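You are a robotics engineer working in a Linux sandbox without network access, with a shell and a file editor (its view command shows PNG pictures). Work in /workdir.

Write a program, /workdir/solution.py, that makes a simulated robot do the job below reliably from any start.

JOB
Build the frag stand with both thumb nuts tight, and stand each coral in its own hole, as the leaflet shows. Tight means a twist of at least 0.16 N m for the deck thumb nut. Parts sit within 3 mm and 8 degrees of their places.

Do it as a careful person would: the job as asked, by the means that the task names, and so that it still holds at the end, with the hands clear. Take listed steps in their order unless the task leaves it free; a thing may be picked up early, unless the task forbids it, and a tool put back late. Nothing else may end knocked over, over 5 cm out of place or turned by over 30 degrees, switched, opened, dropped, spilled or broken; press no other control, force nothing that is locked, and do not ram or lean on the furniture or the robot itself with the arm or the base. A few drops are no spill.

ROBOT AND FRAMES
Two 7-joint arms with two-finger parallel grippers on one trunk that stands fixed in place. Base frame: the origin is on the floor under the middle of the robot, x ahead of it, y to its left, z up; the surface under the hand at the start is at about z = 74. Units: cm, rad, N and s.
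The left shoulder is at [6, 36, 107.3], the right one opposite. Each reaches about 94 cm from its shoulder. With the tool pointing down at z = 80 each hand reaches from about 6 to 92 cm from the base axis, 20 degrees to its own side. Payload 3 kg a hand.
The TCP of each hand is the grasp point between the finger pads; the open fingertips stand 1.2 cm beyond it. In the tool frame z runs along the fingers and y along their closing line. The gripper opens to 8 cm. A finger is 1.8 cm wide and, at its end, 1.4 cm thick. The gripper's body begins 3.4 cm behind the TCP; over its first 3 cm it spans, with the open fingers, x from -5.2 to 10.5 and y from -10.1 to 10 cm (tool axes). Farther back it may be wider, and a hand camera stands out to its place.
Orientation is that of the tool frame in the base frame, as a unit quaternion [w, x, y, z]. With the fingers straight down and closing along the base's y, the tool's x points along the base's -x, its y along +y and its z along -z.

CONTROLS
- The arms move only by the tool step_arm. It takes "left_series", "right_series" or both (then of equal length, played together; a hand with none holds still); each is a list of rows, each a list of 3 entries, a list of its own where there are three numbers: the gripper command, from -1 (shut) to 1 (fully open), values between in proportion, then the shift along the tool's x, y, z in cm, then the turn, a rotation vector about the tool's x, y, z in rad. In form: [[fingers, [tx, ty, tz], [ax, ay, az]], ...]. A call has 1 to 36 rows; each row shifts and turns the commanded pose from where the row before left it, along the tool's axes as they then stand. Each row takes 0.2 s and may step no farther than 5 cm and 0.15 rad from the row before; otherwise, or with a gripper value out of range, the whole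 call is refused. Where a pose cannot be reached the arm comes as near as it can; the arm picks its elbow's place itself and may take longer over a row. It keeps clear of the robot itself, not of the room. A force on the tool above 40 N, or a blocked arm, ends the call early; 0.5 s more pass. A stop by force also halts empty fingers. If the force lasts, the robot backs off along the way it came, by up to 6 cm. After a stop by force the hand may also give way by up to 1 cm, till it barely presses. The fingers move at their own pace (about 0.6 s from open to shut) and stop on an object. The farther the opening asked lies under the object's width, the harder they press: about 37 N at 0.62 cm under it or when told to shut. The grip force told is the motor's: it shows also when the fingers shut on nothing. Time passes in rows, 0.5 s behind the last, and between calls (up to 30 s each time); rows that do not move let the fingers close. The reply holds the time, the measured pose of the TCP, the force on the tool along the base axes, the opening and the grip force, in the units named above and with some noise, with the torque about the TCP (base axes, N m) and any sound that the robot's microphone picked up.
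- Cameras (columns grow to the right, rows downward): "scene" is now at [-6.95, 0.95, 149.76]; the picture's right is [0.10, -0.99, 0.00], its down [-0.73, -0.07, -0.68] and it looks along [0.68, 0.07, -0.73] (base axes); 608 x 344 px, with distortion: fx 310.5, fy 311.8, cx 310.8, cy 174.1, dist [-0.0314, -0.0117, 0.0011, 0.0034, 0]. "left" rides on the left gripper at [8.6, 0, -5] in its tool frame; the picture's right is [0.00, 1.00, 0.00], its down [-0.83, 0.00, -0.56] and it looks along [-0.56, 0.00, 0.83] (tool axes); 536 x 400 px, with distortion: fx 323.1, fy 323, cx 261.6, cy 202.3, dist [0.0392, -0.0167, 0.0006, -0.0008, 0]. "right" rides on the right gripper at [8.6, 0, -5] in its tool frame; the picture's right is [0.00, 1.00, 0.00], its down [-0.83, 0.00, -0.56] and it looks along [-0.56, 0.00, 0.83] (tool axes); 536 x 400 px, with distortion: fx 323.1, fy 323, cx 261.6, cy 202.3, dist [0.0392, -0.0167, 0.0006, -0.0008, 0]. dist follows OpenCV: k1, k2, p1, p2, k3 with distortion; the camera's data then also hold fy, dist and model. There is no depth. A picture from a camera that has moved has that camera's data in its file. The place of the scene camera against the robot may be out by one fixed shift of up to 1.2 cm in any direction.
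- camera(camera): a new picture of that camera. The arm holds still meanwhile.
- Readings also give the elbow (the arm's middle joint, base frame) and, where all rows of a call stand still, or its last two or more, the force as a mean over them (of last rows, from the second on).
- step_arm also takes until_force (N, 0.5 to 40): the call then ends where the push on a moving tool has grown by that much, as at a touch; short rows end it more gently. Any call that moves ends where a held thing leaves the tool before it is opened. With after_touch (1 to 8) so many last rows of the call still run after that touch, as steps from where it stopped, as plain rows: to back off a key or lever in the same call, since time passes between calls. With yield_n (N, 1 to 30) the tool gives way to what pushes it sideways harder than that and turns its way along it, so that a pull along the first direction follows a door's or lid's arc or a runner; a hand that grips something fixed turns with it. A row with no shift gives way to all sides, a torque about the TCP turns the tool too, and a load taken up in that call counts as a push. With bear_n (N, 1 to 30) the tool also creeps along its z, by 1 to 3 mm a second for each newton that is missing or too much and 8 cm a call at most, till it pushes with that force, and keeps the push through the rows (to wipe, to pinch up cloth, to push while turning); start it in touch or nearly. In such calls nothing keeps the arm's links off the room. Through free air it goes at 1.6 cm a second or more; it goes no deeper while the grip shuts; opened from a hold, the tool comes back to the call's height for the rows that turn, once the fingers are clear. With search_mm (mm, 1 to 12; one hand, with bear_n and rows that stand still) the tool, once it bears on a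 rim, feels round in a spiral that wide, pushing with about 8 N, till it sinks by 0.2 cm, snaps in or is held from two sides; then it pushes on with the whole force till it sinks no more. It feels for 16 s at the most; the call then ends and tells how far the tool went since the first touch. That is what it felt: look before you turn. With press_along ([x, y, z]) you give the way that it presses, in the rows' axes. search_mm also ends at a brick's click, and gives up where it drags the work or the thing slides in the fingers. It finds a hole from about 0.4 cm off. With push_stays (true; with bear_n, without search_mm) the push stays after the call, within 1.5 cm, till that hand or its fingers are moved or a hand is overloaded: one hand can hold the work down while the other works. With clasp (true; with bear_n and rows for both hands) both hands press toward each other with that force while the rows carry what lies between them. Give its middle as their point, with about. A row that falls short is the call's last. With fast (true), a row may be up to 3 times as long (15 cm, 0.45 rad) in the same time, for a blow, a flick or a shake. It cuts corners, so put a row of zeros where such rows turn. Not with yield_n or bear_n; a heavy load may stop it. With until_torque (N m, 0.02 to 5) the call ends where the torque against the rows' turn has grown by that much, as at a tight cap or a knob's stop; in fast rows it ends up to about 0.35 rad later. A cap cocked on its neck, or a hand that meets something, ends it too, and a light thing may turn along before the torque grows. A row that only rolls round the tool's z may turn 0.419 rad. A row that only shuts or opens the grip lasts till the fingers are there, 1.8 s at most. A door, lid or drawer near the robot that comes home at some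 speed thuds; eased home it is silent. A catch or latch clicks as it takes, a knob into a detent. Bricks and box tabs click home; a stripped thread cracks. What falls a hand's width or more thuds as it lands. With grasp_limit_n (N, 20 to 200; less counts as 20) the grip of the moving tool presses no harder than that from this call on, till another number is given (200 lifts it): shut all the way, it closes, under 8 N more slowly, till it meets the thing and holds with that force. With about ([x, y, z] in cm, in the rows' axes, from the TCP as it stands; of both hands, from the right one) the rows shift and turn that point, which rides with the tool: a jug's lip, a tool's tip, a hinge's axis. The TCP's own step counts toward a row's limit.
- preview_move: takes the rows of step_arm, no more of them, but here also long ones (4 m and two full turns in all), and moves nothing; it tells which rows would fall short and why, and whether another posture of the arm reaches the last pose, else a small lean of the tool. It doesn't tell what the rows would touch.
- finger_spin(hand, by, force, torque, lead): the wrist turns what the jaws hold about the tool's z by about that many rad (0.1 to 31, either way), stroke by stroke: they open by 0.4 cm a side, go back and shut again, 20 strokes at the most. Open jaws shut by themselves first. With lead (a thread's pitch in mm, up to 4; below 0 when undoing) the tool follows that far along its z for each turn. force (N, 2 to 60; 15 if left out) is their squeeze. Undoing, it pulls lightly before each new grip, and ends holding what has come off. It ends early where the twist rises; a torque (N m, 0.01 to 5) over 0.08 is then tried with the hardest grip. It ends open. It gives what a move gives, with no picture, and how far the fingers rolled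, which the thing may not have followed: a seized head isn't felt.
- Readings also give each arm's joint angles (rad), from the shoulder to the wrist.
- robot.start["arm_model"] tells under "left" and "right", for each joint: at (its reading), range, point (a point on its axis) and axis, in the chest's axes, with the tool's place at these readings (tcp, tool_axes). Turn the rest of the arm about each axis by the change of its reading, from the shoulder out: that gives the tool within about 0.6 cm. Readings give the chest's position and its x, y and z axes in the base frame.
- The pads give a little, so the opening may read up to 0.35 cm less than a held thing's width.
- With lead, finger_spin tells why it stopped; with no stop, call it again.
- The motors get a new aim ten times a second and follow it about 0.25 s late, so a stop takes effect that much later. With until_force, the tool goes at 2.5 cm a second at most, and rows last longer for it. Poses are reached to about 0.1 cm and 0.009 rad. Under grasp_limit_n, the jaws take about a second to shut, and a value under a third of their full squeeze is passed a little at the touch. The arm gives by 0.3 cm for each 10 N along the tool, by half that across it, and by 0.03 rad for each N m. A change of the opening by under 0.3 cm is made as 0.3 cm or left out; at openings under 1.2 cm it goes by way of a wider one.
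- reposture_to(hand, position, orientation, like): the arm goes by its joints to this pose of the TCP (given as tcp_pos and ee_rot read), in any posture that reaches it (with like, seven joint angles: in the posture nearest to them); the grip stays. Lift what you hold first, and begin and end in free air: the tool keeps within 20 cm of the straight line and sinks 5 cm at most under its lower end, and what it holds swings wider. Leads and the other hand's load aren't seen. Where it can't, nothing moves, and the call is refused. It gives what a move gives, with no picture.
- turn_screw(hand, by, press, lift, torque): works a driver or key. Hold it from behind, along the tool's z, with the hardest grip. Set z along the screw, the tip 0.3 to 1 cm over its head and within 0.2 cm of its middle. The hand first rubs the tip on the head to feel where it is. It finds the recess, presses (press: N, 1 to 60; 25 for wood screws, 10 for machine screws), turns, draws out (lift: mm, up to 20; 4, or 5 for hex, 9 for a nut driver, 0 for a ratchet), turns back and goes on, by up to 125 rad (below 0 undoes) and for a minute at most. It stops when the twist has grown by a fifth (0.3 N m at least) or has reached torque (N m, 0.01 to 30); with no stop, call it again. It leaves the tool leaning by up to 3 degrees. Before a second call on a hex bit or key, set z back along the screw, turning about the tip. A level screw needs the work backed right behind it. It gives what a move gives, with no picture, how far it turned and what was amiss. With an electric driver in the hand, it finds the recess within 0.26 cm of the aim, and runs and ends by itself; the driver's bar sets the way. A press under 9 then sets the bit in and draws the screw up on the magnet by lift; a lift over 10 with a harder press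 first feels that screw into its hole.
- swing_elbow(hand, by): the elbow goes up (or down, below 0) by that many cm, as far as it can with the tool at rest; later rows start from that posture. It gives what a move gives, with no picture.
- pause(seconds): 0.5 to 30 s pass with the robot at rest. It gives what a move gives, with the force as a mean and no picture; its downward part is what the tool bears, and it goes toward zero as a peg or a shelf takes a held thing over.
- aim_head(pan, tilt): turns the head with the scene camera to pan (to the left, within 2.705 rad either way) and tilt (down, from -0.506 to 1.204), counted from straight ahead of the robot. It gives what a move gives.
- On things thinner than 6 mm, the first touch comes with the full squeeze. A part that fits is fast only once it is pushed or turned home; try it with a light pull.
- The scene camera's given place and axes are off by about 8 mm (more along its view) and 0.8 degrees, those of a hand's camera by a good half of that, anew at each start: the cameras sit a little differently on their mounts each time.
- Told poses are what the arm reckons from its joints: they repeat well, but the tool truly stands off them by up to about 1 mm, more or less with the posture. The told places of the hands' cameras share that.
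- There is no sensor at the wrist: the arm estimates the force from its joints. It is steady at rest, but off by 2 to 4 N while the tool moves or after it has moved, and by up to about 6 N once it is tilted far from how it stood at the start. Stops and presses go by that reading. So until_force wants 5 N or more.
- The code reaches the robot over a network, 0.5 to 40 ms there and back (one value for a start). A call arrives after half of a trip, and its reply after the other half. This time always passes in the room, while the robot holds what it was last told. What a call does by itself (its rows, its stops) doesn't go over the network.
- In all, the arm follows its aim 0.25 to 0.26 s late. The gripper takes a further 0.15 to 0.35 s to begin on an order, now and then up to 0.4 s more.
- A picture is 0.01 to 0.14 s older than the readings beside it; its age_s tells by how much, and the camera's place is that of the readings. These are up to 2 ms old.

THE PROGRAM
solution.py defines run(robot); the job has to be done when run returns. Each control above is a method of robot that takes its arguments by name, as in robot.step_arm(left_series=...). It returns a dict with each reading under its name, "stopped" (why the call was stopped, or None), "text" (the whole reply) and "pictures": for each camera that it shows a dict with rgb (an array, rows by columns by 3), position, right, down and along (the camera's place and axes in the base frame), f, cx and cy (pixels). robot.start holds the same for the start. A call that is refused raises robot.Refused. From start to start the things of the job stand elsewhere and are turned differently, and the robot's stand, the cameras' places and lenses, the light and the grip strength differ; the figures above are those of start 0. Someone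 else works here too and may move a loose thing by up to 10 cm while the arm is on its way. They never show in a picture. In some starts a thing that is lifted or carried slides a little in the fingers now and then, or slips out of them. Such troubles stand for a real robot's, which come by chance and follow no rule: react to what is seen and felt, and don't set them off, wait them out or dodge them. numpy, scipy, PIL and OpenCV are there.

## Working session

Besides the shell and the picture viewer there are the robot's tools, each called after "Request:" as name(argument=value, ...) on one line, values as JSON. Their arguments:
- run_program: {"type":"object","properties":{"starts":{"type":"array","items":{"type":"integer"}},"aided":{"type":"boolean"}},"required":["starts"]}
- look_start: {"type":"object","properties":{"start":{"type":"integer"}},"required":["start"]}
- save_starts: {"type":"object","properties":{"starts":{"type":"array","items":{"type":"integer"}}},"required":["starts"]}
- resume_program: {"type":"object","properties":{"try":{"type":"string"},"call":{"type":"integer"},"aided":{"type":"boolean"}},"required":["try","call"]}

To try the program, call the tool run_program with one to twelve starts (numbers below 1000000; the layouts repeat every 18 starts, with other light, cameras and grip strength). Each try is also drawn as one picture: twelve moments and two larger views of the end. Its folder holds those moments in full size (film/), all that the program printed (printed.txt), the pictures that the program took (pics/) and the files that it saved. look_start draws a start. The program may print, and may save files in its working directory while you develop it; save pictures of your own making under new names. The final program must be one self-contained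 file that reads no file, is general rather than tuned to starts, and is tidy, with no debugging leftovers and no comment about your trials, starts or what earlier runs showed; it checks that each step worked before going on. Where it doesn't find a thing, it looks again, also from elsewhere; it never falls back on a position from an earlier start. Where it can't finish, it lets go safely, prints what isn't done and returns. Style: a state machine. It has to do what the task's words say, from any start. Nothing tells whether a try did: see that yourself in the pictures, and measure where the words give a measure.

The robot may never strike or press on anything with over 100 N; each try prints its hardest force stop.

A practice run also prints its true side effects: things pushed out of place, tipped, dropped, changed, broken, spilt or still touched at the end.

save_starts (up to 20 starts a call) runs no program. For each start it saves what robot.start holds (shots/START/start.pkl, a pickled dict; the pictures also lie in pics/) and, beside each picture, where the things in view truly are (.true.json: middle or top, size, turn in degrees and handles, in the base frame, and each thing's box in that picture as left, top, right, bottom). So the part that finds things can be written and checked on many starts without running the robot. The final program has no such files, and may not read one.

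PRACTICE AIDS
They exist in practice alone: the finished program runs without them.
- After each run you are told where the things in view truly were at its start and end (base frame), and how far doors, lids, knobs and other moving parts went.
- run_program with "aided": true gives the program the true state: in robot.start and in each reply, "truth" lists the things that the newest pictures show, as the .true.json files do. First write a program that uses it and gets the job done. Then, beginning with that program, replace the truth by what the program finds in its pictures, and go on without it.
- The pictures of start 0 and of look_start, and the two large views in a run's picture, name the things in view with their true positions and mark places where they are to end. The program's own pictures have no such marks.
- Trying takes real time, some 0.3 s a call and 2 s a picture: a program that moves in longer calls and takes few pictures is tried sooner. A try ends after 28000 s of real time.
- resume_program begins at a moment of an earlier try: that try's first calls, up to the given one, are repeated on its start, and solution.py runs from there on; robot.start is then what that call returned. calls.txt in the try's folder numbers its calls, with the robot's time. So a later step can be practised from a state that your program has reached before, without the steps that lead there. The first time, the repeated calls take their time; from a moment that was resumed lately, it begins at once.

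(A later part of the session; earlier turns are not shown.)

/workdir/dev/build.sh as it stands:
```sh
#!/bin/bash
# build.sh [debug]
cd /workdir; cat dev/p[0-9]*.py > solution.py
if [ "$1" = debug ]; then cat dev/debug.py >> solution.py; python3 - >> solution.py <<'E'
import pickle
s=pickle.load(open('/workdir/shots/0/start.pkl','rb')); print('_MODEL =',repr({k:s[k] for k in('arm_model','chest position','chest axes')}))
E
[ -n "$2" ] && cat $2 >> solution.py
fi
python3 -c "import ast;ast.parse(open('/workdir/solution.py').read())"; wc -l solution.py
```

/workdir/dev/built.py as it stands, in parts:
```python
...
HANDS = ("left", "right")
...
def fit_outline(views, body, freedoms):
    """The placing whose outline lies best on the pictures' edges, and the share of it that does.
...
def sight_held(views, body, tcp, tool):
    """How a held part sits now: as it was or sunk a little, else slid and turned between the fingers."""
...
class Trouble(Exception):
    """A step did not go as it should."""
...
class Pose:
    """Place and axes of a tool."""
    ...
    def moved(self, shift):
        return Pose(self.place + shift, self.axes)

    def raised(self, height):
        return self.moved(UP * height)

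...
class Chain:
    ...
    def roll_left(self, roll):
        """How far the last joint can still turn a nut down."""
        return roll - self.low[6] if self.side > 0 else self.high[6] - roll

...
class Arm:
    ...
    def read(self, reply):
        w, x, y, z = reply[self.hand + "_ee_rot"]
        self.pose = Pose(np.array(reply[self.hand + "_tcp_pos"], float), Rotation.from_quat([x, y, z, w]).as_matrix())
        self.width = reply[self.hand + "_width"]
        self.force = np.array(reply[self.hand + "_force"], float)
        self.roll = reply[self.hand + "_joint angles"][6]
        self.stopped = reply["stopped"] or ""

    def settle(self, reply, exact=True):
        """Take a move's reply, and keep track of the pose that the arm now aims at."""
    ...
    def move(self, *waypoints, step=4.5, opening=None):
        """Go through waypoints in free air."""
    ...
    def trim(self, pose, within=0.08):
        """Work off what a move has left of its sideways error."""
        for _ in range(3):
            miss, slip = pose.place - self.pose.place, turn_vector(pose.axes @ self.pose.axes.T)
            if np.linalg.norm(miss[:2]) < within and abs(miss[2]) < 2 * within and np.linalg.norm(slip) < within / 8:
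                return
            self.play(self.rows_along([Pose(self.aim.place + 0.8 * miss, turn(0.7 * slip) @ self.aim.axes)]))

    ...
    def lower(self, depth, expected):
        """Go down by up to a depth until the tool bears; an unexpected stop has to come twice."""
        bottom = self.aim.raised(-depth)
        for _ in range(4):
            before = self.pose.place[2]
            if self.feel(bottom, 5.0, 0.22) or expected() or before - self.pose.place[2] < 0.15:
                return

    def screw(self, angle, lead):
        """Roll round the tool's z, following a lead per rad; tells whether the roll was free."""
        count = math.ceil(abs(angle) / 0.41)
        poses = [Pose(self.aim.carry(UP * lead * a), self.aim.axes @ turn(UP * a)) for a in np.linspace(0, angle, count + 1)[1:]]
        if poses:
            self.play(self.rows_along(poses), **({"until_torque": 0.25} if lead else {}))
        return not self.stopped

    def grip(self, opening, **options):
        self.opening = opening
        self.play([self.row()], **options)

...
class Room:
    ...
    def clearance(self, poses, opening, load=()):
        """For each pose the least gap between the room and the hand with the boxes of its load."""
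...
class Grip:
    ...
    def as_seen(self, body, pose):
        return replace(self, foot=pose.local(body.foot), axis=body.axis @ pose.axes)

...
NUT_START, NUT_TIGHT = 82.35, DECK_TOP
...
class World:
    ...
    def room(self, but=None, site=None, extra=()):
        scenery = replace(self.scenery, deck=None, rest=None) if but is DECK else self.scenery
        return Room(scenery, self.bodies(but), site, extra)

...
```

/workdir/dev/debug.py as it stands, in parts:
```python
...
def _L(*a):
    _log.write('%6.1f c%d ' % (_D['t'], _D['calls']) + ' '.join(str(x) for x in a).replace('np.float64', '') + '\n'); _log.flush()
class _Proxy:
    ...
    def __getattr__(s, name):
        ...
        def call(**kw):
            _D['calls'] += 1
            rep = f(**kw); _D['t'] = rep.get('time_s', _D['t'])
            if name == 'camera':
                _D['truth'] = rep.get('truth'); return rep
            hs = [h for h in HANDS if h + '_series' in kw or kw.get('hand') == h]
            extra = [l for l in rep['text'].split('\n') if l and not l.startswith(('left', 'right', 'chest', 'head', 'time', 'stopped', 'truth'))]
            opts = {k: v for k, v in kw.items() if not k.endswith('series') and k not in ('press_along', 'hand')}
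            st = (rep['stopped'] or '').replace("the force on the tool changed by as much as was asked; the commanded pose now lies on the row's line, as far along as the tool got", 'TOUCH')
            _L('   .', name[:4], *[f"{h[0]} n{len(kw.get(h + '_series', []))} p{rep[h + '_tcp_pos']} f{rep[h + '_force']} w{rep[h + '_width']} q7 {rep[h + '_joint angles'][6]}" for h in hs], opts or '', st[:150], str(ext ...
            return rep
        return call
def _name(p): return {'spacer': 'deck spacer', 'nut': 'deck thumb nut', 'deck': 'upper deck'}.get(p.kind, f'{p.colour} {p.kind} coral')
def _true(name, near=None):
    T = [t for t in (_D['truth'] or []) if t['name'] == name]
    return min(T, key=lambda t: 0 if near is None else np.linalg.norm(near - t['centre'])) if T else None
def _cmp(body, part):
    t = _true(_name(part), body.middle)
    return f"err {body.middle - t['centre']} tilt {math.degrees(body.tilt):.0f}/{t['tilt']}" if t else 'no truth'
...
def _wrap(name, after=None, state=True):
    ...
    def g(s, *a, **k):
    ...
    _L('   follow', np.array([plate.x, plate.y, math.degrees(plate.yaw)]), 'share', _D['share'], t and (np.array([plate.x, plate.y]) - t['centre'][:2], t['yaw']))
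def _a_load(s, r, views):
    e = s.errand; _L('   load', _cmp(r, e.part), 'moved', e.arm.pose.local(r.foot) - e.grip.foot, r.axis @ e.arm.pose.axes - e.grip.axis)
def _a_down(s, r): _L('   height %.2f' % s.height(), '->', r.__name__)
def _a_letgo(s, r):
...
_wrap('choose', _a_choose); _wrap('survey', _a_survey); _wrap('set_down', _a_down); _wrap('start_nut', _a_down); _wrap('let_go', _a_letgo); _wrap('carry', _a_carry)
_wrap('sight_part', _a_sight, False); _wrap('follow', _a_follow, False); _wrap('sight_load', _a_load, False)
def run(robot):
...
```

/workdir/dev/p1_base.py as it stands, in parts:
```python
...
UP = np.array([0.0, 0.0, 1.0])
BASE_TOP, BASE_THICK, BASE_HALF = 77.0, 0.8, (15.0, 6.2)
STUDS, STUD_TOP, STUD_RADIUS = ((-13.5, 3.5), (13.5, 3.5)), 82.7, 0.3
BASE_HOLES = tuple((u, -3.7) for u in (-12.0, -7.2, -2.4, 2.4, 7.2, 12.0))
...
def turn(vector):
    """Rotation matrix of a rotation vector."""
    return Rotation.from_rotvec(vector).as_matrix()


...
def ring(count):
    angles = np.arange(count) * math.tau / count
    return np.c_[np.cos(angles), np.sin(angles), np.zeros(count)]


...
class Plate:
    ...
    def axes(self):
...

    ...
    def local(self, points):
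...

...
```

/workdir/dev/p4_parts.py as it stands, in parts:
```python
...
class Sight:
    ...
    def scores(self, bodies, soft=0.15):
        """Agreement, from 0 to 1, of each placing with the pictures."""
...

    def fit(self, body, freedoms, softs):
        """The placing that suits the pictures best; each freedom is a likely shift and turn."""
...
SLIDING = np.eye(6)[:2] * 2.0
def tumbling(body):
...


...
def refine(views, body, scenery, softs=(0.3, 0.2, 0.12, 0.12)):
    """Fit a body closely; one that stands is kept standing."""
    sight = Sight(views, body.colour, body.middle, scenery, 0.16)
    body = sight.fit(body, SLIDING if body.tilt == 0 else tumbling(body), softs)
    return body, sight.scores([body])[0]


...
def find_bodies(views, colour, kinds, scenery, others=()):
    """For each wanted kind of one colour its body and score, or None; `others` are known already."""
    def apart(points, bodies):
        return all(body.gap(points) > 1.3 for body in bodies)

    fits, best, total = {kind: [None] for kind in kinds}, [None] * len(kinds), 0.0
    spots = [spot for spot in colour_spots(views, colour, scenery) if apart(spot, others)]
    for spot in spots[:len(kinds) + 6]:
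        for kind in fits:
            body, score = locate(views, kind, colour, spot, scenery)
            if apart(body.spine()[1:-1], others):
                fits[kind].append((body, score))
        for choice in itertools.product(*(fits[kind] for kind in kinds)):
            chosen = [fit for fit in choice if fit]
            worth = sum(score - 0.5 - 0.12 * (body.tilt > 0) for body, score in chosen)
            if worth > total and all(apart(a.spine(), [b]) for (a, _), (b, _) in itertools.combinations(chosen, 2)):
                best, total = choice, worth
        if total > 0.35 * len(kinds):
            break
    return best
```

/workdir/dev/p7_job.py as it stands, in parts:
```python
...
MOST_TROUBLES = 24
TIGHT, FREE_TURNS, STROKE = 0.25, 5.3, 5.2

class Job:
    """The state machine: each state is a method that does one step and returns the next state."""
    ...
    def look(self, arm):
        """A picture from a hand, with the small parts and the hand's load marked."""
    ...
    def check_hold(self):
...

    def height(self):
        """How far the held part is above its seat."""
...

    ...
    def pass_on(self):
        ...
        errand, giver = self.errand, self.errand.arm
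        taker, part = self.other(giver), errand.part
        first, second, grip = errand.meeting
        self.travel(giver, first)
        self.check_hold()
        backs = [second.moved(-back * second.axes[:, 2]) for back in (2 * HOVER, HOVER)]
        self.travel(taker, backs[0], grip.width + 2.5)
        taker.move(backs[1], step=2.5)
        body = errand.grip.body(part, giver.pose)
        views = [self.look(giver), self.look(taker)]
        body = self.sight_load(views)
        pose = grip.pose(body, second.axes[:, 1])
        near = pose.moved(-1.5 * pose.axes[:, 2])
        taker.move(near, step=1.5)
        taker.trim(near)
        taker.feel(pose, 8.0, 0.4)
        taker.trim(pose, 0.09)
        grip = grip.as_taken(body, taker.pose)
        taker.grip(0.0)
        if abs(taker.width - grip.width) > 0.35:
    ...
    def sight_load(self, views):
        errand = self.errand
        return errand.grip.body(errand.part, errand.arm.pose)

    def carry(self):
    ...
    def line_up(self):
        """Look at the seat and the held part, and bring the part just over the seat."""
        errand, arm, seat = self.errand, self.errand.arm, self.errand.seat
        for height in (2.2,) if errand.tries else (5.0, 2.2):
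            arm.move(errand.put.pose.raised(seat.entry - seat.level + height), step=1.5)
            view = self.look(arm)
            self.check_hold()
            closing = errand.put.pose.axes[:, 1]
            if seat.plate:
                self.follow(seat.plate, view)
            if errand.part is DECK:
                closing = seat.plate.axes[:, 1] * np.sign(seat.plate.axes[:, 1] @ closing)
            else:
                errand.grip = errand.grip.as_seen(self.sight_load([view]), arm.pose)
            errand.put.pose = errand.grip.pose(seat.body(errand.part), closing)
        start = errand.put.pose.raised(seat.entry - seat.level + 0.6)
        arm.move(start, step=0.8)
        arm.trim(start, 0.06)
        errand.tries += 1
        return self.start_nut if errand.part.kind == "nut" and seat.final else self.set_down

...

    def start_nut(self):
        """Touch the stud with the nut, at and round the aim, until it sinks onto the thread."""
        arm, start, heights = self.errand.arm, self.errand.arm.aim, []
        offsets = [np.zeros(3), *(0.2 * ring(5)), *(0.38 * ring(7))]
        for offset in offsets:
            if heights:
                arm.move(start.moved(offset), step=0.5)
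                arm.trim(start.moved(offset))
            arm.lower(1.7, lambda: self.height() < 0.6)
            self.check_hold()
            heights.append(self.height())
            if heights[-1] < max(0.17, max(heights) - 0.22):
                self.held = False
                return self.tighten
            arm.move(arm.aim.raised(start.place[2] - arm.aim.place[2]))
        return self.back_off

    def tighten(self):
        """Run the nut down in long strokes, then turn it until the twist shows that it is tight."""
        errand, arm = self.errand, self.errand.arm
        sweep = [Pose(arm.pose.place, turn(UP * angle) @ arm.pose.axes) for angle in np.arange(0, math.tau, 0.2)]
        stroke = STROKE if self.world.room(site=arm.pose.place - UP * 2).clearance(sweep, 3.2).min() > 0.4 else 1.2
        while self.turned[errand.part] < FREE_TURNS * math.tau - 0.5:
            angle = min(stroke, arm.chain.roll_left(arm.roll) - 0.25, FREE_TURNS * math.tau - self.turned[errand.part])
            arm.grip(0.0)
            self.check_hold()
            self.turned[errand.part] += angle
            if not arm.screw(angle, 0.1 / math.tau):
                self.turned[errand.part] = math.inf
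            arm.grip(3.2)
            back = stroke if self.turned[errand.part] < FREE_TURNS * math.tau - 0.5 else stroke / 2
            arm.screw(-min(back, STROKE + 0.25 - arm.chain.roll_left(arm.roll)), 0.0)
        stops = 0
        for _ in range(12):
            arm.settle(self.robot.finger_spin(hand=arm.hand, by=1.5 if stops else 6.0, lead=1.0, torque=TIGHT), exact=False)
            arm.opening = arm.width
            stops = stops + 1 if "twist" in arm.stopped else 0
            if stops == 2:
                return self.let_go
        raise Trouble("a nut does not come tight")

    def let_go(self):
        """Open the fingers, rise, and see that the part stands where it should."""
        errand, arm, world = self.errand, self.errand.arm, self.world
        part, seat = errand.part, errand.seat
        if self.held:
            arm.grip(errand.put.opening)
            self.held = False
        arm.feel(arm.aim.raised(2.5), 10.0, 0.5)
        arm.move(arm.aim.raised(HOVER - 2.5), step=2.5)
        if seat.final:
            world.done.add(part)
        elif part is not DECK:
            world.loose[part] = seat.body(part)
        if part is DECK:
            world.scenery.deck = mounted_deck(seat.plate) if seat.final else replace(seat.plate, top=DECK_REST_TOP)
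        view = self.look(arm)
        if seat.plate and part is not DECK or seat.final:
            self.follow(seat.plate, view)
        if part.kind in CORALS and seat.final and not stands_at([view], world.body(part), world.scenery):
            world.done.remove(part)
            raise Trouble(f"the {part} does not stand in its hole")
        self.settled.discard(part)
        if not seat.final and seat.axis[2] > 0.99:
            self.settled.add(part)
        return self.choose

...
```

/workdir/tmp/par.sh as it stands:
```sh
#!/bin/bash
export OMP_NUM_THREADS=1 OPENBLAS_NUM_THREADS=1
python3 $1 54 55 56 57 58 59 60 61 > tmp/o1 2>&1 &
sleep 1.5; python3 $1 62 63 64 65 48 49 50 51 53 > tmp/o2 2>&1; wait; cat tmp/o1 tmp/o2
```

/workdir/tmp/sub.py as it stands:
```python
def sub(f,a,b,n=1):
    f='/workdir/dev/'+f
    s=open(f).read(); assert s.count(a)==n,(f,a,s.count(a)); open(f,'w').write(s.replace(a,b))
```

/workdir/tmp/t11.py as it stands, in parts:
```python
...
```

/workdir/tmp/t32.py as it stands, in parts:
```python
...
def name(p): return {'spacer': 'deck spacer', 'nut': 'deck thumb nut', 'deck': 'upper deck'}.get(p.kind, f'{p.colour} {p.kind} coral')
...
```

```bash
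cd /workdir && python3 - <<'E'
import sys; sys.path.insert(0,'tmp')
from sub import sub
sub('p1_base.py','((-13.5, 3.5), (13.5, 3.5))','((-13.5, 3.3), (13.5, 3.3))')
sub('p4_parts.py','''    body = sight.fit(body, SLIDING if body.tilt == 0 else tumbling(body), softs)
    return body, sight.scores([body])[0]
''','''    freedoms = SLIDING if body.tilt == 0 else tumbling(body)
    body, share = fit_outline(views, sight.fit(body, freedoms, softs), 0.08 * freedoms)
    return body, sight.scores([body])[0] * (min(1.0, share / 0.45) if body.kind == "spacer" else 1.0)
''')
sub('p4_parts.py','spots[:len(kinds) + 6]','spots[:len(kinds) + (14 if colour == "black" else 6)]')
f='p7_job.py'
sub(f,'''        errand = self.errand
        return errand.grip.body(errand.part, errand.arm.pose)
''','''        """See how the part sits in the hand by now."""
        errand, pose = self.errand, self.errand.arm.pose
        body, share = sight_held(views, errand.grip.body(errand.part, pose), pose.place, pose.axes)
        if share > 0.25:
            errand.grip = errand.grip.as_seen(body, pose)
        return share
''')
sub(f,'''        body = errand.grip.body(part, giver.pose)
        views = [self.look(giver), self.look(taker)]
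        body = self.sight_load(views)
''','''        self.sight_load([self.look(giver), self.look(taker)])
        body = errand.grip.body(part, giver.pose)
''')
sub(f,'''                closing = seat.plate.axes[:, 1] * np.sign(seat.plate.axes[:, 1] @ closing)
            else:
                errand.grip = errand.grip.as_seen(self.sight_load([view]), arm.pose)
''','''                closing = seat.plate.axes[:, 1] * np.sign(seat.plate.axes[:, 1] @ closing)
            self.sight_load([view])
''')
s=open('dev/'+f).read()
a=s.index('    def start_nut'); b=s.index('    def let_go')
s=s[:a]+'''    def start_nut(self):
        """Touch the stud with the nut, at and round the aim, until it sinks onto the thread."""
        arm, start, touches = self.errand.arm, self.errand.arm.aim, []
        offsets = [np.zeros(3), *(0.2 * ring(5)), *(0.38 * ring(7))]
        while offsets and len(touches) < 16:
            offset = offsets.pop(0)
            if touches:
                arm.move(arm.aim.raised(start.place[2] - arm.aim.place[2]), start.moved(offset), step=0.5)
                arm.trim(start.moved(offset))
            arm.lower(1.7, lambda: self.height() < 0.6)
            self.check_hold()
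            touches.append((self.height(), *offset))
            if self.height() < max(0.12, max(touches)[0] - 0.2):
                self.held = False
                return self.tighten
            if min(touches)[0] < self.height() - 0.2 and min(touches)[1:] != tuple(offset):
                offsets.insert(0, np.array(min(touches)[1:]))
        return self.back_off

    def tighten(self):
        """Run the nut down in long strokes, then turn it until it stands firm against the twist."""
        errand, arm, nut = self.errand, self.errand.arm, self.errand.part
        sweep = [Pose(arm.pose.place, turn(UP * angle) @ arm.pose.axes) for angle in np.arange(0, math.tau, 0.2)]
        stroke = STROKE if self.world.room(site=arm.pose.place - UP * 2).clearance(sweep, 3.2).min() > 0.4 else 1.2
        stops = 0
        while self.turned[nut] < FREE_TURN - 0.5 and stops < 2:
            roll = arm.roll
            arm.grip(0.0)
            self.check_hold()
            free = arm.screw(min(stroke, arm.chain.roll_left(roll) - 0.25, FREE_TURN - self.turned[nut]), 0.1 / math.tau)
            self.turned[nut] += abs(arm.roll - roll) + 0.01
            stops = 0 if free else stops + 1
            arm.grip(3.2)
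            back = stroke if self.turned[nut] < FREE_TURN - 0.5 else stroke / 2
            arm.screw(-min(back, STROKE + 0.25 - arm.chain.roll_left(arm.roll)), 0.0)
        for _ in range(14):
            if arm.pose.place[2] < NUT_TIGHT + 1.55:
                arm.move(arm.aim.raised(NUT_TIGHT + 1.7 - arm.pose.place[2]))
            reply = self.robot.finger_spin(hand=arm.hand, by=6.0, lead=1.0, torque=TIGHT)
            arm.settle(reply, exact=False)
            arm.opening = arm.width
            if "twist" in arm.stopped and abs(reply["fingers rolled"]) < 0.2:
                return self.let_go
        raise Trouble("a nut does not come tight")

'''+s[b:]
s=s.replace('TIGHT, FREE_TURNS, STROKE = 0.25, 5.3, 5.2','TIGHT, FREE_TURN, STROKE = 0.25, 5.3 * math.tau, 5.2')
open('dev/'+f,'w').write(s)
f='debug.py'
sub(f,'''            _L('   .', name[:4], *[f"{h[0]} n{len(kw.get(h + '_series', []))} p{rep[h + '_tcp_pos']} f{rep[h + '_force']} w{rep[h + '_width']} q7 {rep[h + '_joint angles'][6]}" for h in hs], opts or '', st[:150], str(extra)[:200] if extra else '')
''','''            _L('   .', name[:4], *[f"{h[0]} n{len(kw.get(h + '_series', []))} p{rep[h + '_tcp_pos']} f{rep[h + '_force']} tz{rep[h + '_ft_torque'][2]} w{rep[h + '_width']} q7 {rep[h + '_joint angles'][6]} el{rep[h + '_elbow'][2]:.0f}" for h in hs], opts or '', st[:150], str(extra)[:200] if extra else '')
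            e = _D['job'] and _D['job'].errand
            if _D['truth'] and e and _D['state'] == 'tighten' and (name == 'finger_spin' or 'until_torque' in kw):
                _D['calls'] += 1; _D['truth'] = s._r.camera(camera=e.arm.hand).get('truth'); t = _true('deck thumb nut', e.arm.pose.place); b = _true('frag stand base')
                _L('   nut', t and (t['centre'], t['yaw'], t['tilt']), 'base', b and (b['centre'], b['yaw']), rep.get('fingers rolled'), st[:40])
''')
sub(f,'''def _a_load(s, r, views):
    e = s.errand; _L('   load', _cmp(r, e.part), 'moved', e.arm.pose.local(r.foot) - e.grip.foot, r.axis @ e.arm.pose.axes - e.grip.axis)
''','''_load0 = Job.sight_load
def _load(s, views):
    e = s.errand; g = e.grip; P = e.arm.pose; r = _load0(s, views); b = e.grip.body(e.part, P); t = _true(_name(e.part), b.middle)
    _L('   load share %.2f' % r, 'moved', e.grip.foot - g.foot, (e.grip.axis - g.axis)[:2], *(('toolerr', (b.middle - t['centre']) @ P.axes, 'tilt %.0f/%s' % (math.degrees(b.tilt), t['tilt'])) if t else ()))
    return r
Job.sight_load = _load
''')
sub(f,"; _wrap('sight_load', _a_load, False)","")
E
grep -n "fingers rolled" -r runs/0{17,18,19,20}*/printed.txt | head -3; dev/build.sh debug; rm -f tmp/o1; tmp/par.sh tmp/t11.py; tmp/par.sh tmp/plan_all.py | cut -c1-420
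```

```text
2221 solution.py
54 | 11.0s | err med 0.09 max 0.23 | score min 0.88 med 0.92
55 | 9.2s | err med 0.06 max 0.18 | score min 0.87 med 0.91
56 | 9.5s | err med 0.15 max 0.26 | score min 0.86 med 0.92
57 | 9.9s | err med 0.07 max 0.14 | score min 0.78 med 0.92
58 | 9.4s | err med 0.07 max 0.20 | score min 0.87 med 0.91
59 | 9.7s | err med 0.08 max 0.20 | score min 0.88 med 0.92
60 | 12.7s | err med 0.10 max 0.23 | score min 0.84 med 0.91
61 | 9.5s | err med 0.08 max 0.21 | score min 0.87 med 0.91
62 | 11.5s | err med 0.10 max 0.24 | score min 0.88 med 0.92 | red dome [ 0.01 -0.21  0.07] 0.95 tilt 109/109
63 | 14.7s | err med 0.08 max 0.16 | score min 0.78 med 0.90 | nut2 [79.51 -3.92 74.85] 0.78 tilt 0.00
64 | 12.5s | err med 0.07 max 0.19 | score min 0.87 med 0.92 | purple polyp [ 0.02 -0.08  0.17] 0.92 tilt 73/68
65 | 10.3s | err med 0.16 max 0.33 | score min 0.85 med 0.92 | yellow dome [ 0.22 -0.23  0.  ] 0.88 tilt 0/0 | blue branch [ 0.3  -0.13  0.  ] 0.86 tilt 0/0
48 | 9.6s | err med 0.10 max 0.22 | score min 0.81 med 0.92 | purple branch [ 0.08 -0.05 -0.02] 0.91 tilt 93/91 | purple polyp [ 0.04 -0.06 -0.08] 0.97 tilt 154/151
49 | 7.4s | err med 0.10 max 0.31 | score min 0.75 med 0.93 | green polyp [0.27 0.14 0.  ] 0.87 tilt 0/0 | black spacer [0.01 0.06 0.  ] 0.75 tilt 0/0
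50 | 8.6s | err med 0.09 max 0.21 | score min 0.84 med 0.91 | pink branch [-0.1  -0.15 -0.12] 0.86 tilt 113/107
51 | 10.5s | err med 0.11 max 0.16 | score min 0.86 med 0.90 | yellow dome [ 0.05 -0.04  0.03] 0.86 tilt 123/116 | blue branch [-0.05  0.07  0.  ] 0.91 tilt 101/99 | MISSING black spacer
53 | 9.7s | err med 0.07 max 0.20 | score min 0.82 med 0.91 | orange polyp [-0.04  0.06 -0.04] 0.90 tilt 95/96 | yellow dome [ 0.1  -0.05 -0.02] 0.92 tilt 113/109 | MISSING black spacer
start 54 layout 0
   16s tea.dom l-20 3.5
start 55 layout 1
   17s bla.spa r20 2.2
start 56 layout 2
   12s pur.bra r-10 0.4 ASIDE | pin.bra l-20 0.9 ASIDE
start 57 layout 3
   14s whi.dec l0 3.3 | tea.dom l-20 3.7
start 58 layout 4
   13s blu.nut r10 0.7 TABLE | yel.bra r0 1.8
start 59 layout 5
   16s tea.dom l0 0.0 ASIDE
start 60 layout 6
   11s tea.dom l-20 3.6
start 61 layout 7
   14s tea.dom l-20 3.6
start 62 layout 8
   17s red.dom l-110 1.1 TABLE | red.dom l-110 0.3 HANDOVER [50.  0. 92.] ASIDE | ora.pol r0 0.0 ASIDE
start 63 layout 9
   23s blu.nut r-10 1.3 TABLE | tea.dom l-10 3.8 | yel.dom r44 6.5
start 64 layout 10
   20s pur.pol l90 1.0 TABLE | pur.pol l90 1.0 HANDOVER [50.  0. 92.] ASIDE | blu.nut r10 0.5 TABLE
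start 65 layout 11
   15s tea.dom r-20 3.7
start 48 layout 12
   15s pur.bra r90 0.5 HANDOVER [50.  0. 92.] ASIDE | pur.pol l-130 0.6 HANDOVER [50.  0. 92.] ASIDE
start 49 layout 13
   13s blu.nut r0 1.5
start 50 layout 14
   16s pin.bra l-110 0.3 HANDOVER [50.  0. 92.] ASIDE | blu.nut l-10 0.7 TABLE | blu.nut r0 1.0 TABLE
start 51 layout 15
   19s blu.bra r110 2.1 HANDOVER [50.  0. 92.] ASIDE | yel.dom r110 5.4 TABLE | yel.dom r-110 0.4 HANDOVER [50.  0. 92.] ASIDE | ora.pol l-10 3.6
start 53 layout 17
   19s ora.pol l90 0.7 HANDOVER [50.  0. 92.] ASIDE | yel.dom r110 0.8 HANDOVER [50.  0. 92.] ASIDE | blu.nut r20 1.8 TABLE
```

```bash
cd /workdir && grep -rn "rolled" tmp/*.py runs/0{17,18,19,20}*/*.txt | cut -c1-220 | head -8
```

```text
(no output)
```

```bash
cd /workdir && grep -rn "rolled" runs/*/printed.txt runs/*/solution.py | cut -c1-260 | head -8
```

```text
(no output)
```

```bash
cd /workdir && python3 - <<'E'
import sys; sys.path.insert(0,'tmp')
from sub import sub
sub('debug.py','''            hs = [h for h in HANDS''','''            if name == 'finger_spin' and 'fingers rolled' not in rep:
                _L('   KEYS', list(rep)); rep['fingers rolled'] = float(rep['text'].split('fingers rolled:')[1].split()[0])
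            hs = [h for h in HANDS''')
E
dev/build.sh debug; cat > tmp/lg.sh <<'E'
#!/bin/bash
# lg.sh run [width]: the short log
grep -v '   \. \| pic \|== \|follow\|^ \[\|world\|cpu\|put cost' /workdir/runs/$1/log.txt | cut -c1-${2:-150}
E
chmod +x tmp/lg.sh
```

```text
2223 solution.py
```

Request:
run_program(starts=[84,75,85,87], aided=true)

```text
start 84: the program ran to its end; ended at 1073 s after 622 calls; force stops 0; side effects: none; picture: runs/024_start84/film.png
truly, at the start (base frame, cm): frag stand base middle [63.6, 10.5, 78.3], turned -92.0 degrees; upper deck middle [48.7, 8.5, 76.2], turned -82.0 degrees; deck spacer middle [77.8, 15.2, 76.0], turned 97.0 degrees; deck spacer middle [58.9, -32.4, 76.0], turned -142.0 degrees; purple branch coral middle [63.9, -28.1, 75.4], turned -165.0 degrees; green branch coral middle [48.7, -32.5, 77.3], turned 130.0 degrees; pink branch coral middle [76.1, 3.9, 77.3], turned 11.0 degrees; blue branch coral middle [81.3, -16.7, 77.3], turned -94.0 degrees; yellow branch coral middle [69.9, -30.1, 77.3], turned 43.0 degrees; red dome coral middle [71.0, 53.2, 76.2], turned -155.0 degrees; green polyp coral middle [49.3, -12.6, 76.1], turned 10.0 degrees; teal dome coral middle [54.9, 44.7, 76.2], turned -164.0 degrees; orange polyp coral middle [76.0, 24.4, 76.1], turned -161.0 degrees; yellow dome coral middle [76.9, -5.7, 76.2], turned -93.0 degrees; purple polyp coral middle [51.9, 25.1, 76.1], turned 133.0 degrees; deck thumb nut middle [61.9, 46.1, 74.8], turned -17.0 degrees
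truly, at the end (base frame, cm): frag stand base middle [63.2, 10.5, 78.3], turned -93.0 degrees; upper deck middle [66.6, 10.3, 81.4], turned -93.0 degrees; deck spacer middle [67.2, 23.8, 79.0], turned 86.0 degrees; purple branch coral middle [67.0, 19.5, 83.5], turned -99.0 degrees; green branch coral middle [66.7, 14.8, 83.5], turned -170.0 degrees; pink branch coral middle [66.6, 10.3, 83.5], turned 71.0 degrees; blue branch coral middle [66.3, 5.6, 83.5], turned -44.0 degrees; yellow branch coral middle [66.1, 1.2, 83.5], turned 73.0 degrees; red dome coral middle [60.1, 22.7, 77.6], turned 175.0 degrees; green polyp coral middle [59.8, 17.9, 77.5], turned 18.0 degrees; teal dome coral middle [59.6, 13.1, 77.6], turned 134.0 degrees; orange polyp coral middle [59.3, 8.3, 77.5], turned -41.0 degrees; yellow dome coral middle [59.1, 3.5, 77.6], turned -163.0 degrees; purple polyp coral middle [58.8, -1.3, 77.5], turned 119.0 degrees; deck thumb nut middle [67.2, 23.8, 82.6], turned 51.0 degrees; deck thumb nut middle [65.8, -3.2, 82.6], turned 3.0 degrees
let_go: the purple polyp coral does not stand in its hole
survey: not everything can be found
Not done: purple polyp coral

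start 75: the program ran to its end; ended at 1231 s after 713 calls; force stops 0; side effects: none; picture: runs/024_start75/film.png
truly, at the start (base frame, cm): frag stand base middle [60.3, 2.9, 78.3], turned -88.0 degrees; upper deck middle [49.9, 4.5, 76.2], turned -88.0 degrees; deck spacer middle [79.4, 21.2, 76.0], turned 97.0 degrees; deck spacer middle [44.0, 1.9, 76.0], turned 140.0 degrees; purple branch coral middle [48.9, -21.5, 77.3], turned 136.0 degrees; green branch coral middle [71.3, -6.9, 77.3], turned 33.0 degrees; pink branch coral middle [66.0, 42.0, 77.3], turned -143.0 degrees; blue branch coral middle [78.3, -1.3, 77.3], turned -112.0 degrees; yellow branch coral middle [79.2, -25.7, 77.3], turned 42.0 degrees; red dome coral middle [50.8, 27.3, 76.2], turned 179.0 degrees; green polyp coral middle [79.6, -7.7, 76.1], turned -48.0 degrees; teal dome coral middle [70.8, 5.9, 76.2], turned -67.0 degrees; orange polyp coral middle [43.6, 18.0, 76.1], turned -7.0 degrees; yellow dome coral middle [58.4, -32.9, 76.2], turned -81.0 degrees; purple polyp coral middle [86.7, 36.2, 76.1], turned 21.0 degrees; deck thumb nut middle [51.4, 33.8, 74.8], turned 118.0 degrees
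truly, at the end (base frame, cm): frag stand base middle [59.4, 1.3, 78.3], turned -88.0 degrees; upper deck middle [62.7, 1.4, 81.4], turned -87.0 degrees; deck spacer middle [62.1, 14.8, 79.0], turned 87.0 degrees; deck spacer middle [63.2, -12.1, 79.0], turned 141.0 degrees; purple branch coral middle [48.9, -21.5, 77.3], turned 136.0 degrees; green branch coral middle [69.9, 28.9, 78.1], turned 43.0 degrees; pink branch coral middle [66.0, 42.0, 77.3], turned -143.0 degrees; blue branch coral middle [65.8, -24.5, 78.1], turned -141.0 degrees; yellow branch coral middle [79.2, -25.7, 77.3], turned 42.0 degrees; red dome coral middle [50.8, 27.3, 76.2], turned 179.0 degrees; green polyp coral middle [58.3, 28.2, 76.9], turned -27.0 degrees; teal dome coral middle [57.9, 34.2, 77.0], turned -67.0 degrees; orange polyp coral middle [43.6, 18.0, 76.1], turned -7.0 degrees; yellow dome coral middle [58.4, -32.9, 76.2], turned -81.0 degrees; purple polyp coral middle [86.7, 36.2, 76.1], turned 21.0 degrees; deck thumb nut middle [62.1, 14.9, 82.6], turned 60.0 degrees
tighten: a nut does not come tight
carry: the right arm was stopped: stopped in row 3 (right hand): the held thing left the tool; the commanded pose is now the measured one
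start_nut: the right hand does not hold the blue nut as it should
approach: the blue nut is not where it was
approach: the blue nut is not where it was
approach: the blue nut is not where it was
approach: the blue nut is not where it was
approach: the blue nut is not where it was
approach: the blue nut is not where it was
approach: the blue nut is not where it was
choose: no way to go on was found
survey: not everything can be found
Not done: blue nut, purple branch coral, green branch coral, pink branch coral, blue branch coral, yellow branch coral, red dome coral, green polyp coral, teal dome coral, orange polyp coral, yellow dome coral, purple polyp coral

start 85: the program ran to its end; ended at 1565 s after 858 calls; force stops 0; side effects: none; picture: runs/024_start85/film.png
truly, at the start (base frame, cm): frag stand base middle [63.4, -2.4, 78.3], turned 94.0 degrees; upper deck middle [51.2, 0.4, 76.2], turned -83.0 degrees; deck spacer middle [71.2, 18.1, 76.0], turned 26.0 degrees; deck spacer middle [45.0, -0.4, 76.0], turned -102.0 degrees; purple branch coral middle [77.2, -15.6, 77.3], turned -17.0 degrees; green branch coral middle [52.3, -18.3, 77.3], turned -98.0 degrees; pink branch coral middle [51.9, 39.1, 77.3], turned -76.0 degrees; blue branch coral middle [80.3, -8.7, 77.3], turned 60.0 degrees; yellow branch coral middle [80.4, -35.4, 77.3], turned -19.0 degrees; red dome coral middle [64.4, 39.7, 76.2], turned 116.0 degrees; green polyp coral middle [77.0, 0.1, 76.1], turned 124.0 degrees; teal dome coral middle [48.2, 32.8, 76.2], turned -169.0 degrees; orange polyp coral middle [81.2, 39.0, 76.1], turned 104.0 degrees; yellow dome coral middle [51.2, -34.1, 76.2], turned -46.0 degrees; purple polyp coral middle [46.9, 26.0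, 76.1], turned -177.0 degrees; deck thumb nut middle [77.6, 19.2, 74.8], turned 91.0 degrees
truly, at the end (base frame, cm): frag stand base middle [63.0, -2.8, 78.3], turned 94.0 degrees; upper deck middle [59.8, -3.1, 81.4], turned -86.0 degrees; deck spacer middle [58.7, 10.5, 79.0], turned 7.0 degrees; deck spacer middle [60.7, -16.5, 79.0], turned -131.0 degrees; purple branch coral middle [60.4, -12.3, 83.5], turned 5.0 degrees; green branch coral middle [60.1, -7.7, 83.5], turned -67.0 degrees; pink branch coral middle [59.8, -3.0, 83.5], turned -115.0 degrees; blue branch coral middle [59.5, 1.5, 83.5], turned 110.0 degrees; yellow branch coral middle [59.3, 6.1, 83.5], turned 21.0 degrees; red dome coral middle [67.6, -14.5, 77.6], turned -64.0 degrees; green polyp coral middle [67.2, -9.6, 77.5], turned 124.0 degrees; teal dome coral middle [67.0, -4.9, 77.6], turned 174.0 degrees; orange polyp coral middle [66.5, -0.2, 77.5], turned 0.0 degrees; yellow dome coral middle [66.2, 4.8, 77.6], turned 154.0 degrees; purple polyp coral middle [65.9, 9.4, 77.5], turned -2.0 degrees; deck thumb nut middle [58.7, 10.4, 82.6], turned 46.0 degrees
carry: the left arm was stopped: stopped in row 7 (left hand): the held thing left the tool; the commanded pose is now the measured one
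back_off: the purple polyp coral does not go into its place
back_off: the purple polyp coral does not go into its place
back_off: the purple polyp coral does not go into its place
back_off: the purple polyp coral does not go into its place
back_off: the purple polyp coral does not go into its place
survey: not everything can be found
The stand is built and every coral stands in its hole.

start 87: the program ran to its end; ended at 964 s after 640 calls; force stops 3, the hardest at 44 N; side effects: fg pink branch is still touched; picture: runs/024_start87/film.png
truly, at the start (base frame, cm): frag stand base middle [66.1, -9.6, 78.3], turned -92.0 degrees; upper deck middle [54.8, -9.0, 76.2], turned -88.0 degrees; deck spacer middle [47.7, -6.7, 76.0], turned -68.0 degrees; deck spacer middle [54.4, -46.6, 76.0], turned -73.0 degrees; purple branch coral middle [72.4, -47.4, 77.3], turned 52.0 degrees; green branch coral middle [80.3, -11.1, 77.3], turned 1.0 degrees; pink branch coral middle [58.9, 31.1, 77.3], turned 167.0 degrees; blue branch coral middle [73.6, -24.5, 75.3], turned -15.0 degrees; yellow branch coral middle [54.8, -29.7, 77.3], turned 104.0 degrees; red dome coral middle [54.7, 11.9, 76.2], turned 139.0 degrees; green polyp coral middle [53.0, -39.8, 76.1], turned 139.0 degrees; teal dome coral middle [65.4, 32.2, 76.2], turned -103.0 degrees; orange polyp coral middle [79.8, 4.3, 76.1], turned 99.0 degrees; yellow dome coral middle [83.9, -19.2, 75.6], turned -72.0 degrees; purple polyp coral middle [55.4, 18.8, 76.1], turned -114.0 degrees; deck thumb nut middle [53.8, 24.6, 74.8], turned -141.0 degrees
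truly, at the end (base frame, cm): frag stand base middle [66.0, -9.6, 78.3], turned -92.0 degrees; upper deck middle [69.3, -9.6, 81.4], turned -93.0 degrees; deck spacer middle [69.9, 3.8, 79.0], turned -28.0 degrees; deck spacer middle [68.7, -23.1, 79.0], turned -8.0 degrees; purple branch coral middle [69.6, -0.5, 83.5], turned 122.0 degrees; green branch coral middle [69.5, -5.1, 83.5], turned -109.0 degrees; pink branch coral middle [63.2, -38.8, 81.7], turned -178.0 degrees; blue branch coral middle [67.8, 14.9, 78.1], turned -12.0 degrees; yellow branch coral middle [54.8, -29.7, 77.3], turned 104.0 degrees; red dome coral middle [54.7, 11.9, 76.2], turned 139.0 degrees; green polyp coral middle [53.0, -39.8, 76.1], turned 139.0 degrees; teal dome coral middle [65.4, 32.2, 76.2], turned -103.0 degrees; orange polyp coral middle [79.8, 4.3, 76.1], turned 99.0 degrees; yellow dome coral middle [61.8, 20.9, 77.0], turned 93.0 degrees; purple polyp coral middle [55.4, 18.8, 76.1], turned -114.0 degrees; deck thumb nut middle [69.8, 3.8, 82.6], turned -141.0 degrees
approach: the left arm fell short
approach: the blue nut is not where it was
carry: the left arm fell short
carry: the left arm fell short
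carry: the right hand does not hold the pink branch coral as it should
set_down: the right hand does not hold the pink branch coral as it should
back_off: the pink branch coral does not go into its place
line_up: the right arm was stopped: stopped in row 2 (right hand): the force on the tool passed its limit at 43 N (the readings are from after the stop); the commanded pose is now the measured one
line_up: the right arm was stopped: stopped in row 2 (right hand): the force on the tool passed its limit at 40 N (the readings are from after the stop); the commanded pose is now the measured one
line_up: the right arm fell short
line_up: the right arm fell short
line_up: the right arm fell short
line_up: the right arm fell short
line_up: the right arm fell short
line_up: the right arm fell short
line_up: the right arm fell short
line_up: the right arm fell short
line_up: the right arm fell short
line_up: the right arm fell short
line_up: the right arm fell short
line_up: the right arm fell short
line_up: the right arm fell short
line_up: the right arm fell short
line_up: the right arm fell short
finish: row 1 steps farther than a row can; nothing moved
finish: row 1 steps farther than a row can; nothing moved
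Not done: pink branch coral, blue branch coral, yellow branch coral, red dome coral, green polyp coral, teal dome coral, orange polyp coral, yellow dome coral, purple polyp coral
```

```bash
cd /workdir; ls -la runs/024_start84; tmp/lg.sh 024_start84 170 | grep -v 'sight shift\|placed\|   nut'
```

```text
total 37820
drwxr-xr-x  4 agent agent     4096 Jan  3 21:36 .
drwxr-xr-x 52 agent agent     4096 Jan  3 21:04 ..
-rw-r--r--  1 agent agent    12627 Jan  1  1970 calls.txt
drwxr-xr-x  2 agent agent     4096 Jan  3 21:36 film
-rw-r--r--  1 agent agent  1486958 Jan  1  1970 film.png
-rw-r--r--  1 agent agent    81262 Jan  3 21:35 log.txt
drwxr-xr-x  2 agent agent    20480 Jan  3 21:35 pics
-rw-r--r--  1 agent agent      123 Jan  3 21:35 printed.txt
-rw-r--r--  1 agent agent   113544 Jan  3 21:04 solution.py
-rw-r--r--  1 agent agent 36974809 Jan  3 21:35 views.pkl
  44.8 c34    plan purple branch coral right lean 90 cost 0.5 open 2.68 at [ 63.44 -25.01  75.71] tilt 97 MEET
  88.6 c50    load share 0.47 moved [ 0.   -0.01 -0.03] [-0.  0.] toolerr [ 0.14  0.04 -0.05] tilt 35/35
 103.2 c59    load share 0.48 moved [ 0.03 -0.01 -0.05] [-0.01  0.  ] toolerr [-0.1   0.   -0.15] tilt 1/0
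 104.3 c61    load share 0.55 moved [ 0.03  0.03 -0.01] [-0.  0.] toolerr [-0.01 -0.03 -0.12] tilt 0/0
 108.6 c63    height 0.13 -> let_go
 112.2 c67    plan purple polyp coral left lean -130 cost 0.6 open 2.68 at [52.22 24.21 77.95] tilt 154 MEET
 137.8 c81    load share 0.52 moved [-0.03 -0.03  0.22] [-0.08 -0.01] toolerr [-0.28 -0.09  0.06] tilt 57/58
 155.7 c91    load share 0.59 moved [-0.02 -0.04  0.11] [-0.  0.] toolerr [ 0.01  0.01 -0.1 ] tilt 0/1
 156.8 c93    load share 0.57 moved [-0.01  0.01  0.  ] [-0. -0.] toolerr [-0.   -0.01 -0.16] tilt 0/1
 161.7 c96    height 0.14 -> let_go
 165.5 c100    plan black spacer left lean 0 cost 0.2 open 3.75 at [77.8  15.21 74.  ] tilt 0 home
 188.4 c114    load share 0.52 moved [-0.01  0.01 -0.  ] [0.01 0.  ] toolerr [ 0.04 -0.04 -0.  ] tilt 0/0
 189.5 c116    load share 0.52 moved [ 0.01 -0.04 -0.03] [0. 0.] toolerr [0.02 0.02 0.02] tilt 0/0
 197.6 c118    height 0.04 -> let_go
 201.7 c122    plan black spacer right lean 0 cost 0.2 open 3.75 at [ 58.84 -32.48  74.  ] tilt 0 home
 220.0 c136    load share 0.62 moved [-0.02 -0.04  0.04] [-0.  0.] toolerr [ 0.04 -0.03  0.08] tilt 0/0
 221.1 c138    load share 0.63 moved [-0.01 -0.   -0.  ] [-0. -0.] toolerr [-0.05 -0.07  0.02] tilt 0/0
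 228.9 c140    height -0.03 -> let_go
 232.8 c144    plan white deck left lean 0 cost 0.3 open 6.6 at [48.63  8.46 75.8 ] tilt 0 home
 251.0 c158    load share 0.66 moved [ 0.04 -0.02 -0.03] [-0. -0.] toolerr [-0.02 -0.05 -0.08] tilt 0/0
 252.1 c160    load share 0.66 moved [-0.    0.   -0.02] [-0.  0.] toolerr [-0.02 -0.01 -0.07] tilt 0/0
 256.6 c162    height 0.07 -> let_go
 260.2 c166    plan blue nut left lean 0 cost 0.2 open 4.0 at [61.88 46.04 74.  ] tilt 0 home
 273.5 c179    load share 0.67 moved [-0.03 -0.   -0.  ] [-0.01  0.  ] toolerr [-0.05  0.    0.03] tilt 0/0
 274.6 c181    load share 0.69 moved [-0.01 -0.01  0.02] [-0.  0.] toolerr [-0.03 -0.04 -0.  ] tilt 0/1
 277.7 c183    height 0.04 -> tighten
 380.7 c231    plan blue nut left lean 0 cost 1.2 open 4.0 at [62.04 -8.36 74.  ] tilt 0 home
 393.3 c243    load share 0.72 moved [-0.    0.    0.04] [-0.01 -0.  ] toolerr [-25.12 -10.12  -5.99] tilt 1/0
 394.4 c245    load share 0.70 moved [ 0.   -0.04 -0.01] [-0.01 -0.  ] toolerr [-25.07 -10.09  -2.89] tilt 0/0
 397.5 c247    height 0.02 -> tighten
 689.1 c311    plan purple branch coral left lean 0 cost 0.0 open 4.45 at [58.69 33.03 74.8 ] tilt 0 home
 702.4 c324    load share 0.61 moved [-0.04 -0.02 -0.09] [0.01 0.  ] toolerr [-0.06 -0.08 -0.06] tilt 0/0
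 703.5 c326    load share 0.66 moved [-0.01 -0.    0.01] [0. 0.] toolerr [-0.04 -0.06 -0.09] tilt 1/0
 707.7 c328    height 0.06 -> let_go
 711.3 c332    plan green branch coral right lean 0 cost 0.2 open 4.45 at [ 48.73 -32.62  74.  ] tilt 0 home
 729.0 c347    load share 0.51 moved [ 0.01 -0.06 -0.04] [0. 0.] toolerr [-0.07 -0.15 -0.09] tilt 0/0
 730.0 c349    load share 0.64 moved [-0.02  0.01 -0.  ] [ 0. -0.] toolerr [-0.03 -0.09 -0.04] tilt 0/0
 735.5 c352    height 0.04 -> let_go
 738.9 c356    plan pink branch coral left lean 0 cost 0.4 open 4.45 at [76.07  3.86 74.  ] tilt 0 home
 758.5 c369    load share 0.52 moved [-0.04 -0.03 -0.02] [ 0.01 -0.  ] toolerr [-0.15 -0.06 -0.09] tilt 1/0
 759.6 c371    load share 0.60 moved [-0.02  0.04  0.  ] [ 0.01 -0.  ] toolerr [-0.07 -0.07 -0.04] tilt 1/1
 763.9 c373    height 0.04 -> let_go
 767.3 c377    plan blue branch coral right lean 0 cost 0.3 open 4.45 at [ 81.34 -16.62  74.  ] tilt 0 home
 784.4 c390    load share 0.55 moved [-0.01 -0.05 -0.  ] [ 0.01 -0.  ] toolerr [-0.11 -0.02 -0.02] tilt 0/0
 785.5 c392    load share 0.64 moved [ 0.01  0.03 -0.09] [ 0. -0.] toolerr [-0.08  0.07 -0.11] tilt 0/0
 792.0 c397    height 0.06 -> let_go
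 795.6 c401    plan yellow branch coral right lean 0 cost 0.0 open 4.45 at [ 69.93 -30.17  74.  ] tilt 0 home
 808.6 c413    load share 0.54 moved [ 0.03 -0.05 -0.05] [ 0. -0.] toolerr [ 0.02 -0.03 -0.04] tilt 0/0
 809.7 c415    load share 0.64 moved [-0.01  0.03 -0.03] [ 0. -0.] toolerr [ 0.01  0.01 -0.12] tilt 0/0
 814.9 c418    height 0.07 -> let_go
 818.7 c422    plan red dome coral left lean 0 cost 0.4 open 4.45 at [71.06 53.28 74.  ] tilt 0 home
 837.2 c437    load share 0.55 moved [-0.09 -0.01  0.07] [0.01 0.  ] toolerr [-0.15  0.02 -0.03] tilt 1/1
 838.3 c439    load share 0.58 moved [-0.03  0.01  0.06] [-0.  0.] toolerr [-0.21  0.01  0.05] tilt 0/0
 843.4 c442    height -0.08 -> let_go
 847.0 c446    plan green polyp coral right lean -10 cost 2.5 open 4.45 at [ 49.28 -12.53  74.  ] tilt 0 home
 864.1 c460    load share 0.67 moved [ 0.02 -0.05 -0.04] [-0. -0.] toolerr [ 0.02 -0.03 -0.01] tilt 1/0
 865.2 c462    load share 0.70 moved [ 0.01  0.03 -0.04] [-0. -0.] toolerr [-0.01 -0.04 -0.06] tilt 1/0
 869.6 c464    height 0.08 -> let_go
 873.2 c468    plan teal dome coral left lean -10 cost 3.5 open 4.45 at [54.87 44.75 74.  ] tilt 0 home
 892.3 c481    load share 0.62 moved [-0.03  0.   -0.  ] [0. 0.] toolerr [-0.07 -0.03  0.  ] tilt 0/0
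 893.4 c483    load share 0.66 moved [-0.01 -0.    0.03] [ 0. -0.] toolerr [-0.11  0.05 -0.02] tilt 0/0
 898.2 c486    height 0.01 -> let_go
 901.8 c490    plan orange polyp coral left lean -10 cost 2.6 open 4.45 at [76.06 24.37 74.  ] tilt 0 home
 922.3 c502    load share 0.61 moved [ 0.02 -0.02 -0.02] [-0.  0.] toolerr [-0.09 -0.02  0.03] tilt 0/0
 923.4 c504    load share 0.68 moved [ 0.01 -0.    0.01] [ 0. -0.] toolerr [-0.1  -0.01 -0.04] tilt 0/1
 928.7 c507    height 0.03 -> let_go
 932.6 c511    plan yellow dome coral right lean -20 cost 2.8 open 4.45 at [76.91 -5.75 74.  ] tilt 0 home
 953.5 c525    load share 0.54 moved [-0.03 -0.01 -0.06] [-0. -0.] toolerr [-0.04 -0.03  0.01] tilt 0/0
 954.6 c527    load share 0.67 moved [ 0.   -0.02  0.05] [-0. -0.] toolerr [-0.02 -0.04 -0.02] tilt 0/0
 958.8 c529    height 0.02 -> let_go
 962.6 c533    plan purple polyp coral right lean -20 cost 1.1 open 4.45 at [ 62.7  -20.03  74.8 ] tilt 0 home
 976.5 c546    load share 0.63 moved [ 0.04 -0.04  0.24] [ 0.01 -0.  ] toolerr [-0.04 -0.1  -0.03] tilt 0/2
 977.5 c548    load share 0.71 moved [0.01 0.01 0.01] [0. 0.] toolerr [-0.01  0.   -0.01] tilt 0/1
 994.6 c553    height 0.06 -> let_go
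 998.2 c557 !! TROUBLE let_go the purple polyp coral does not stand in its hole score 0.91 share [0.55, 0.55]
```

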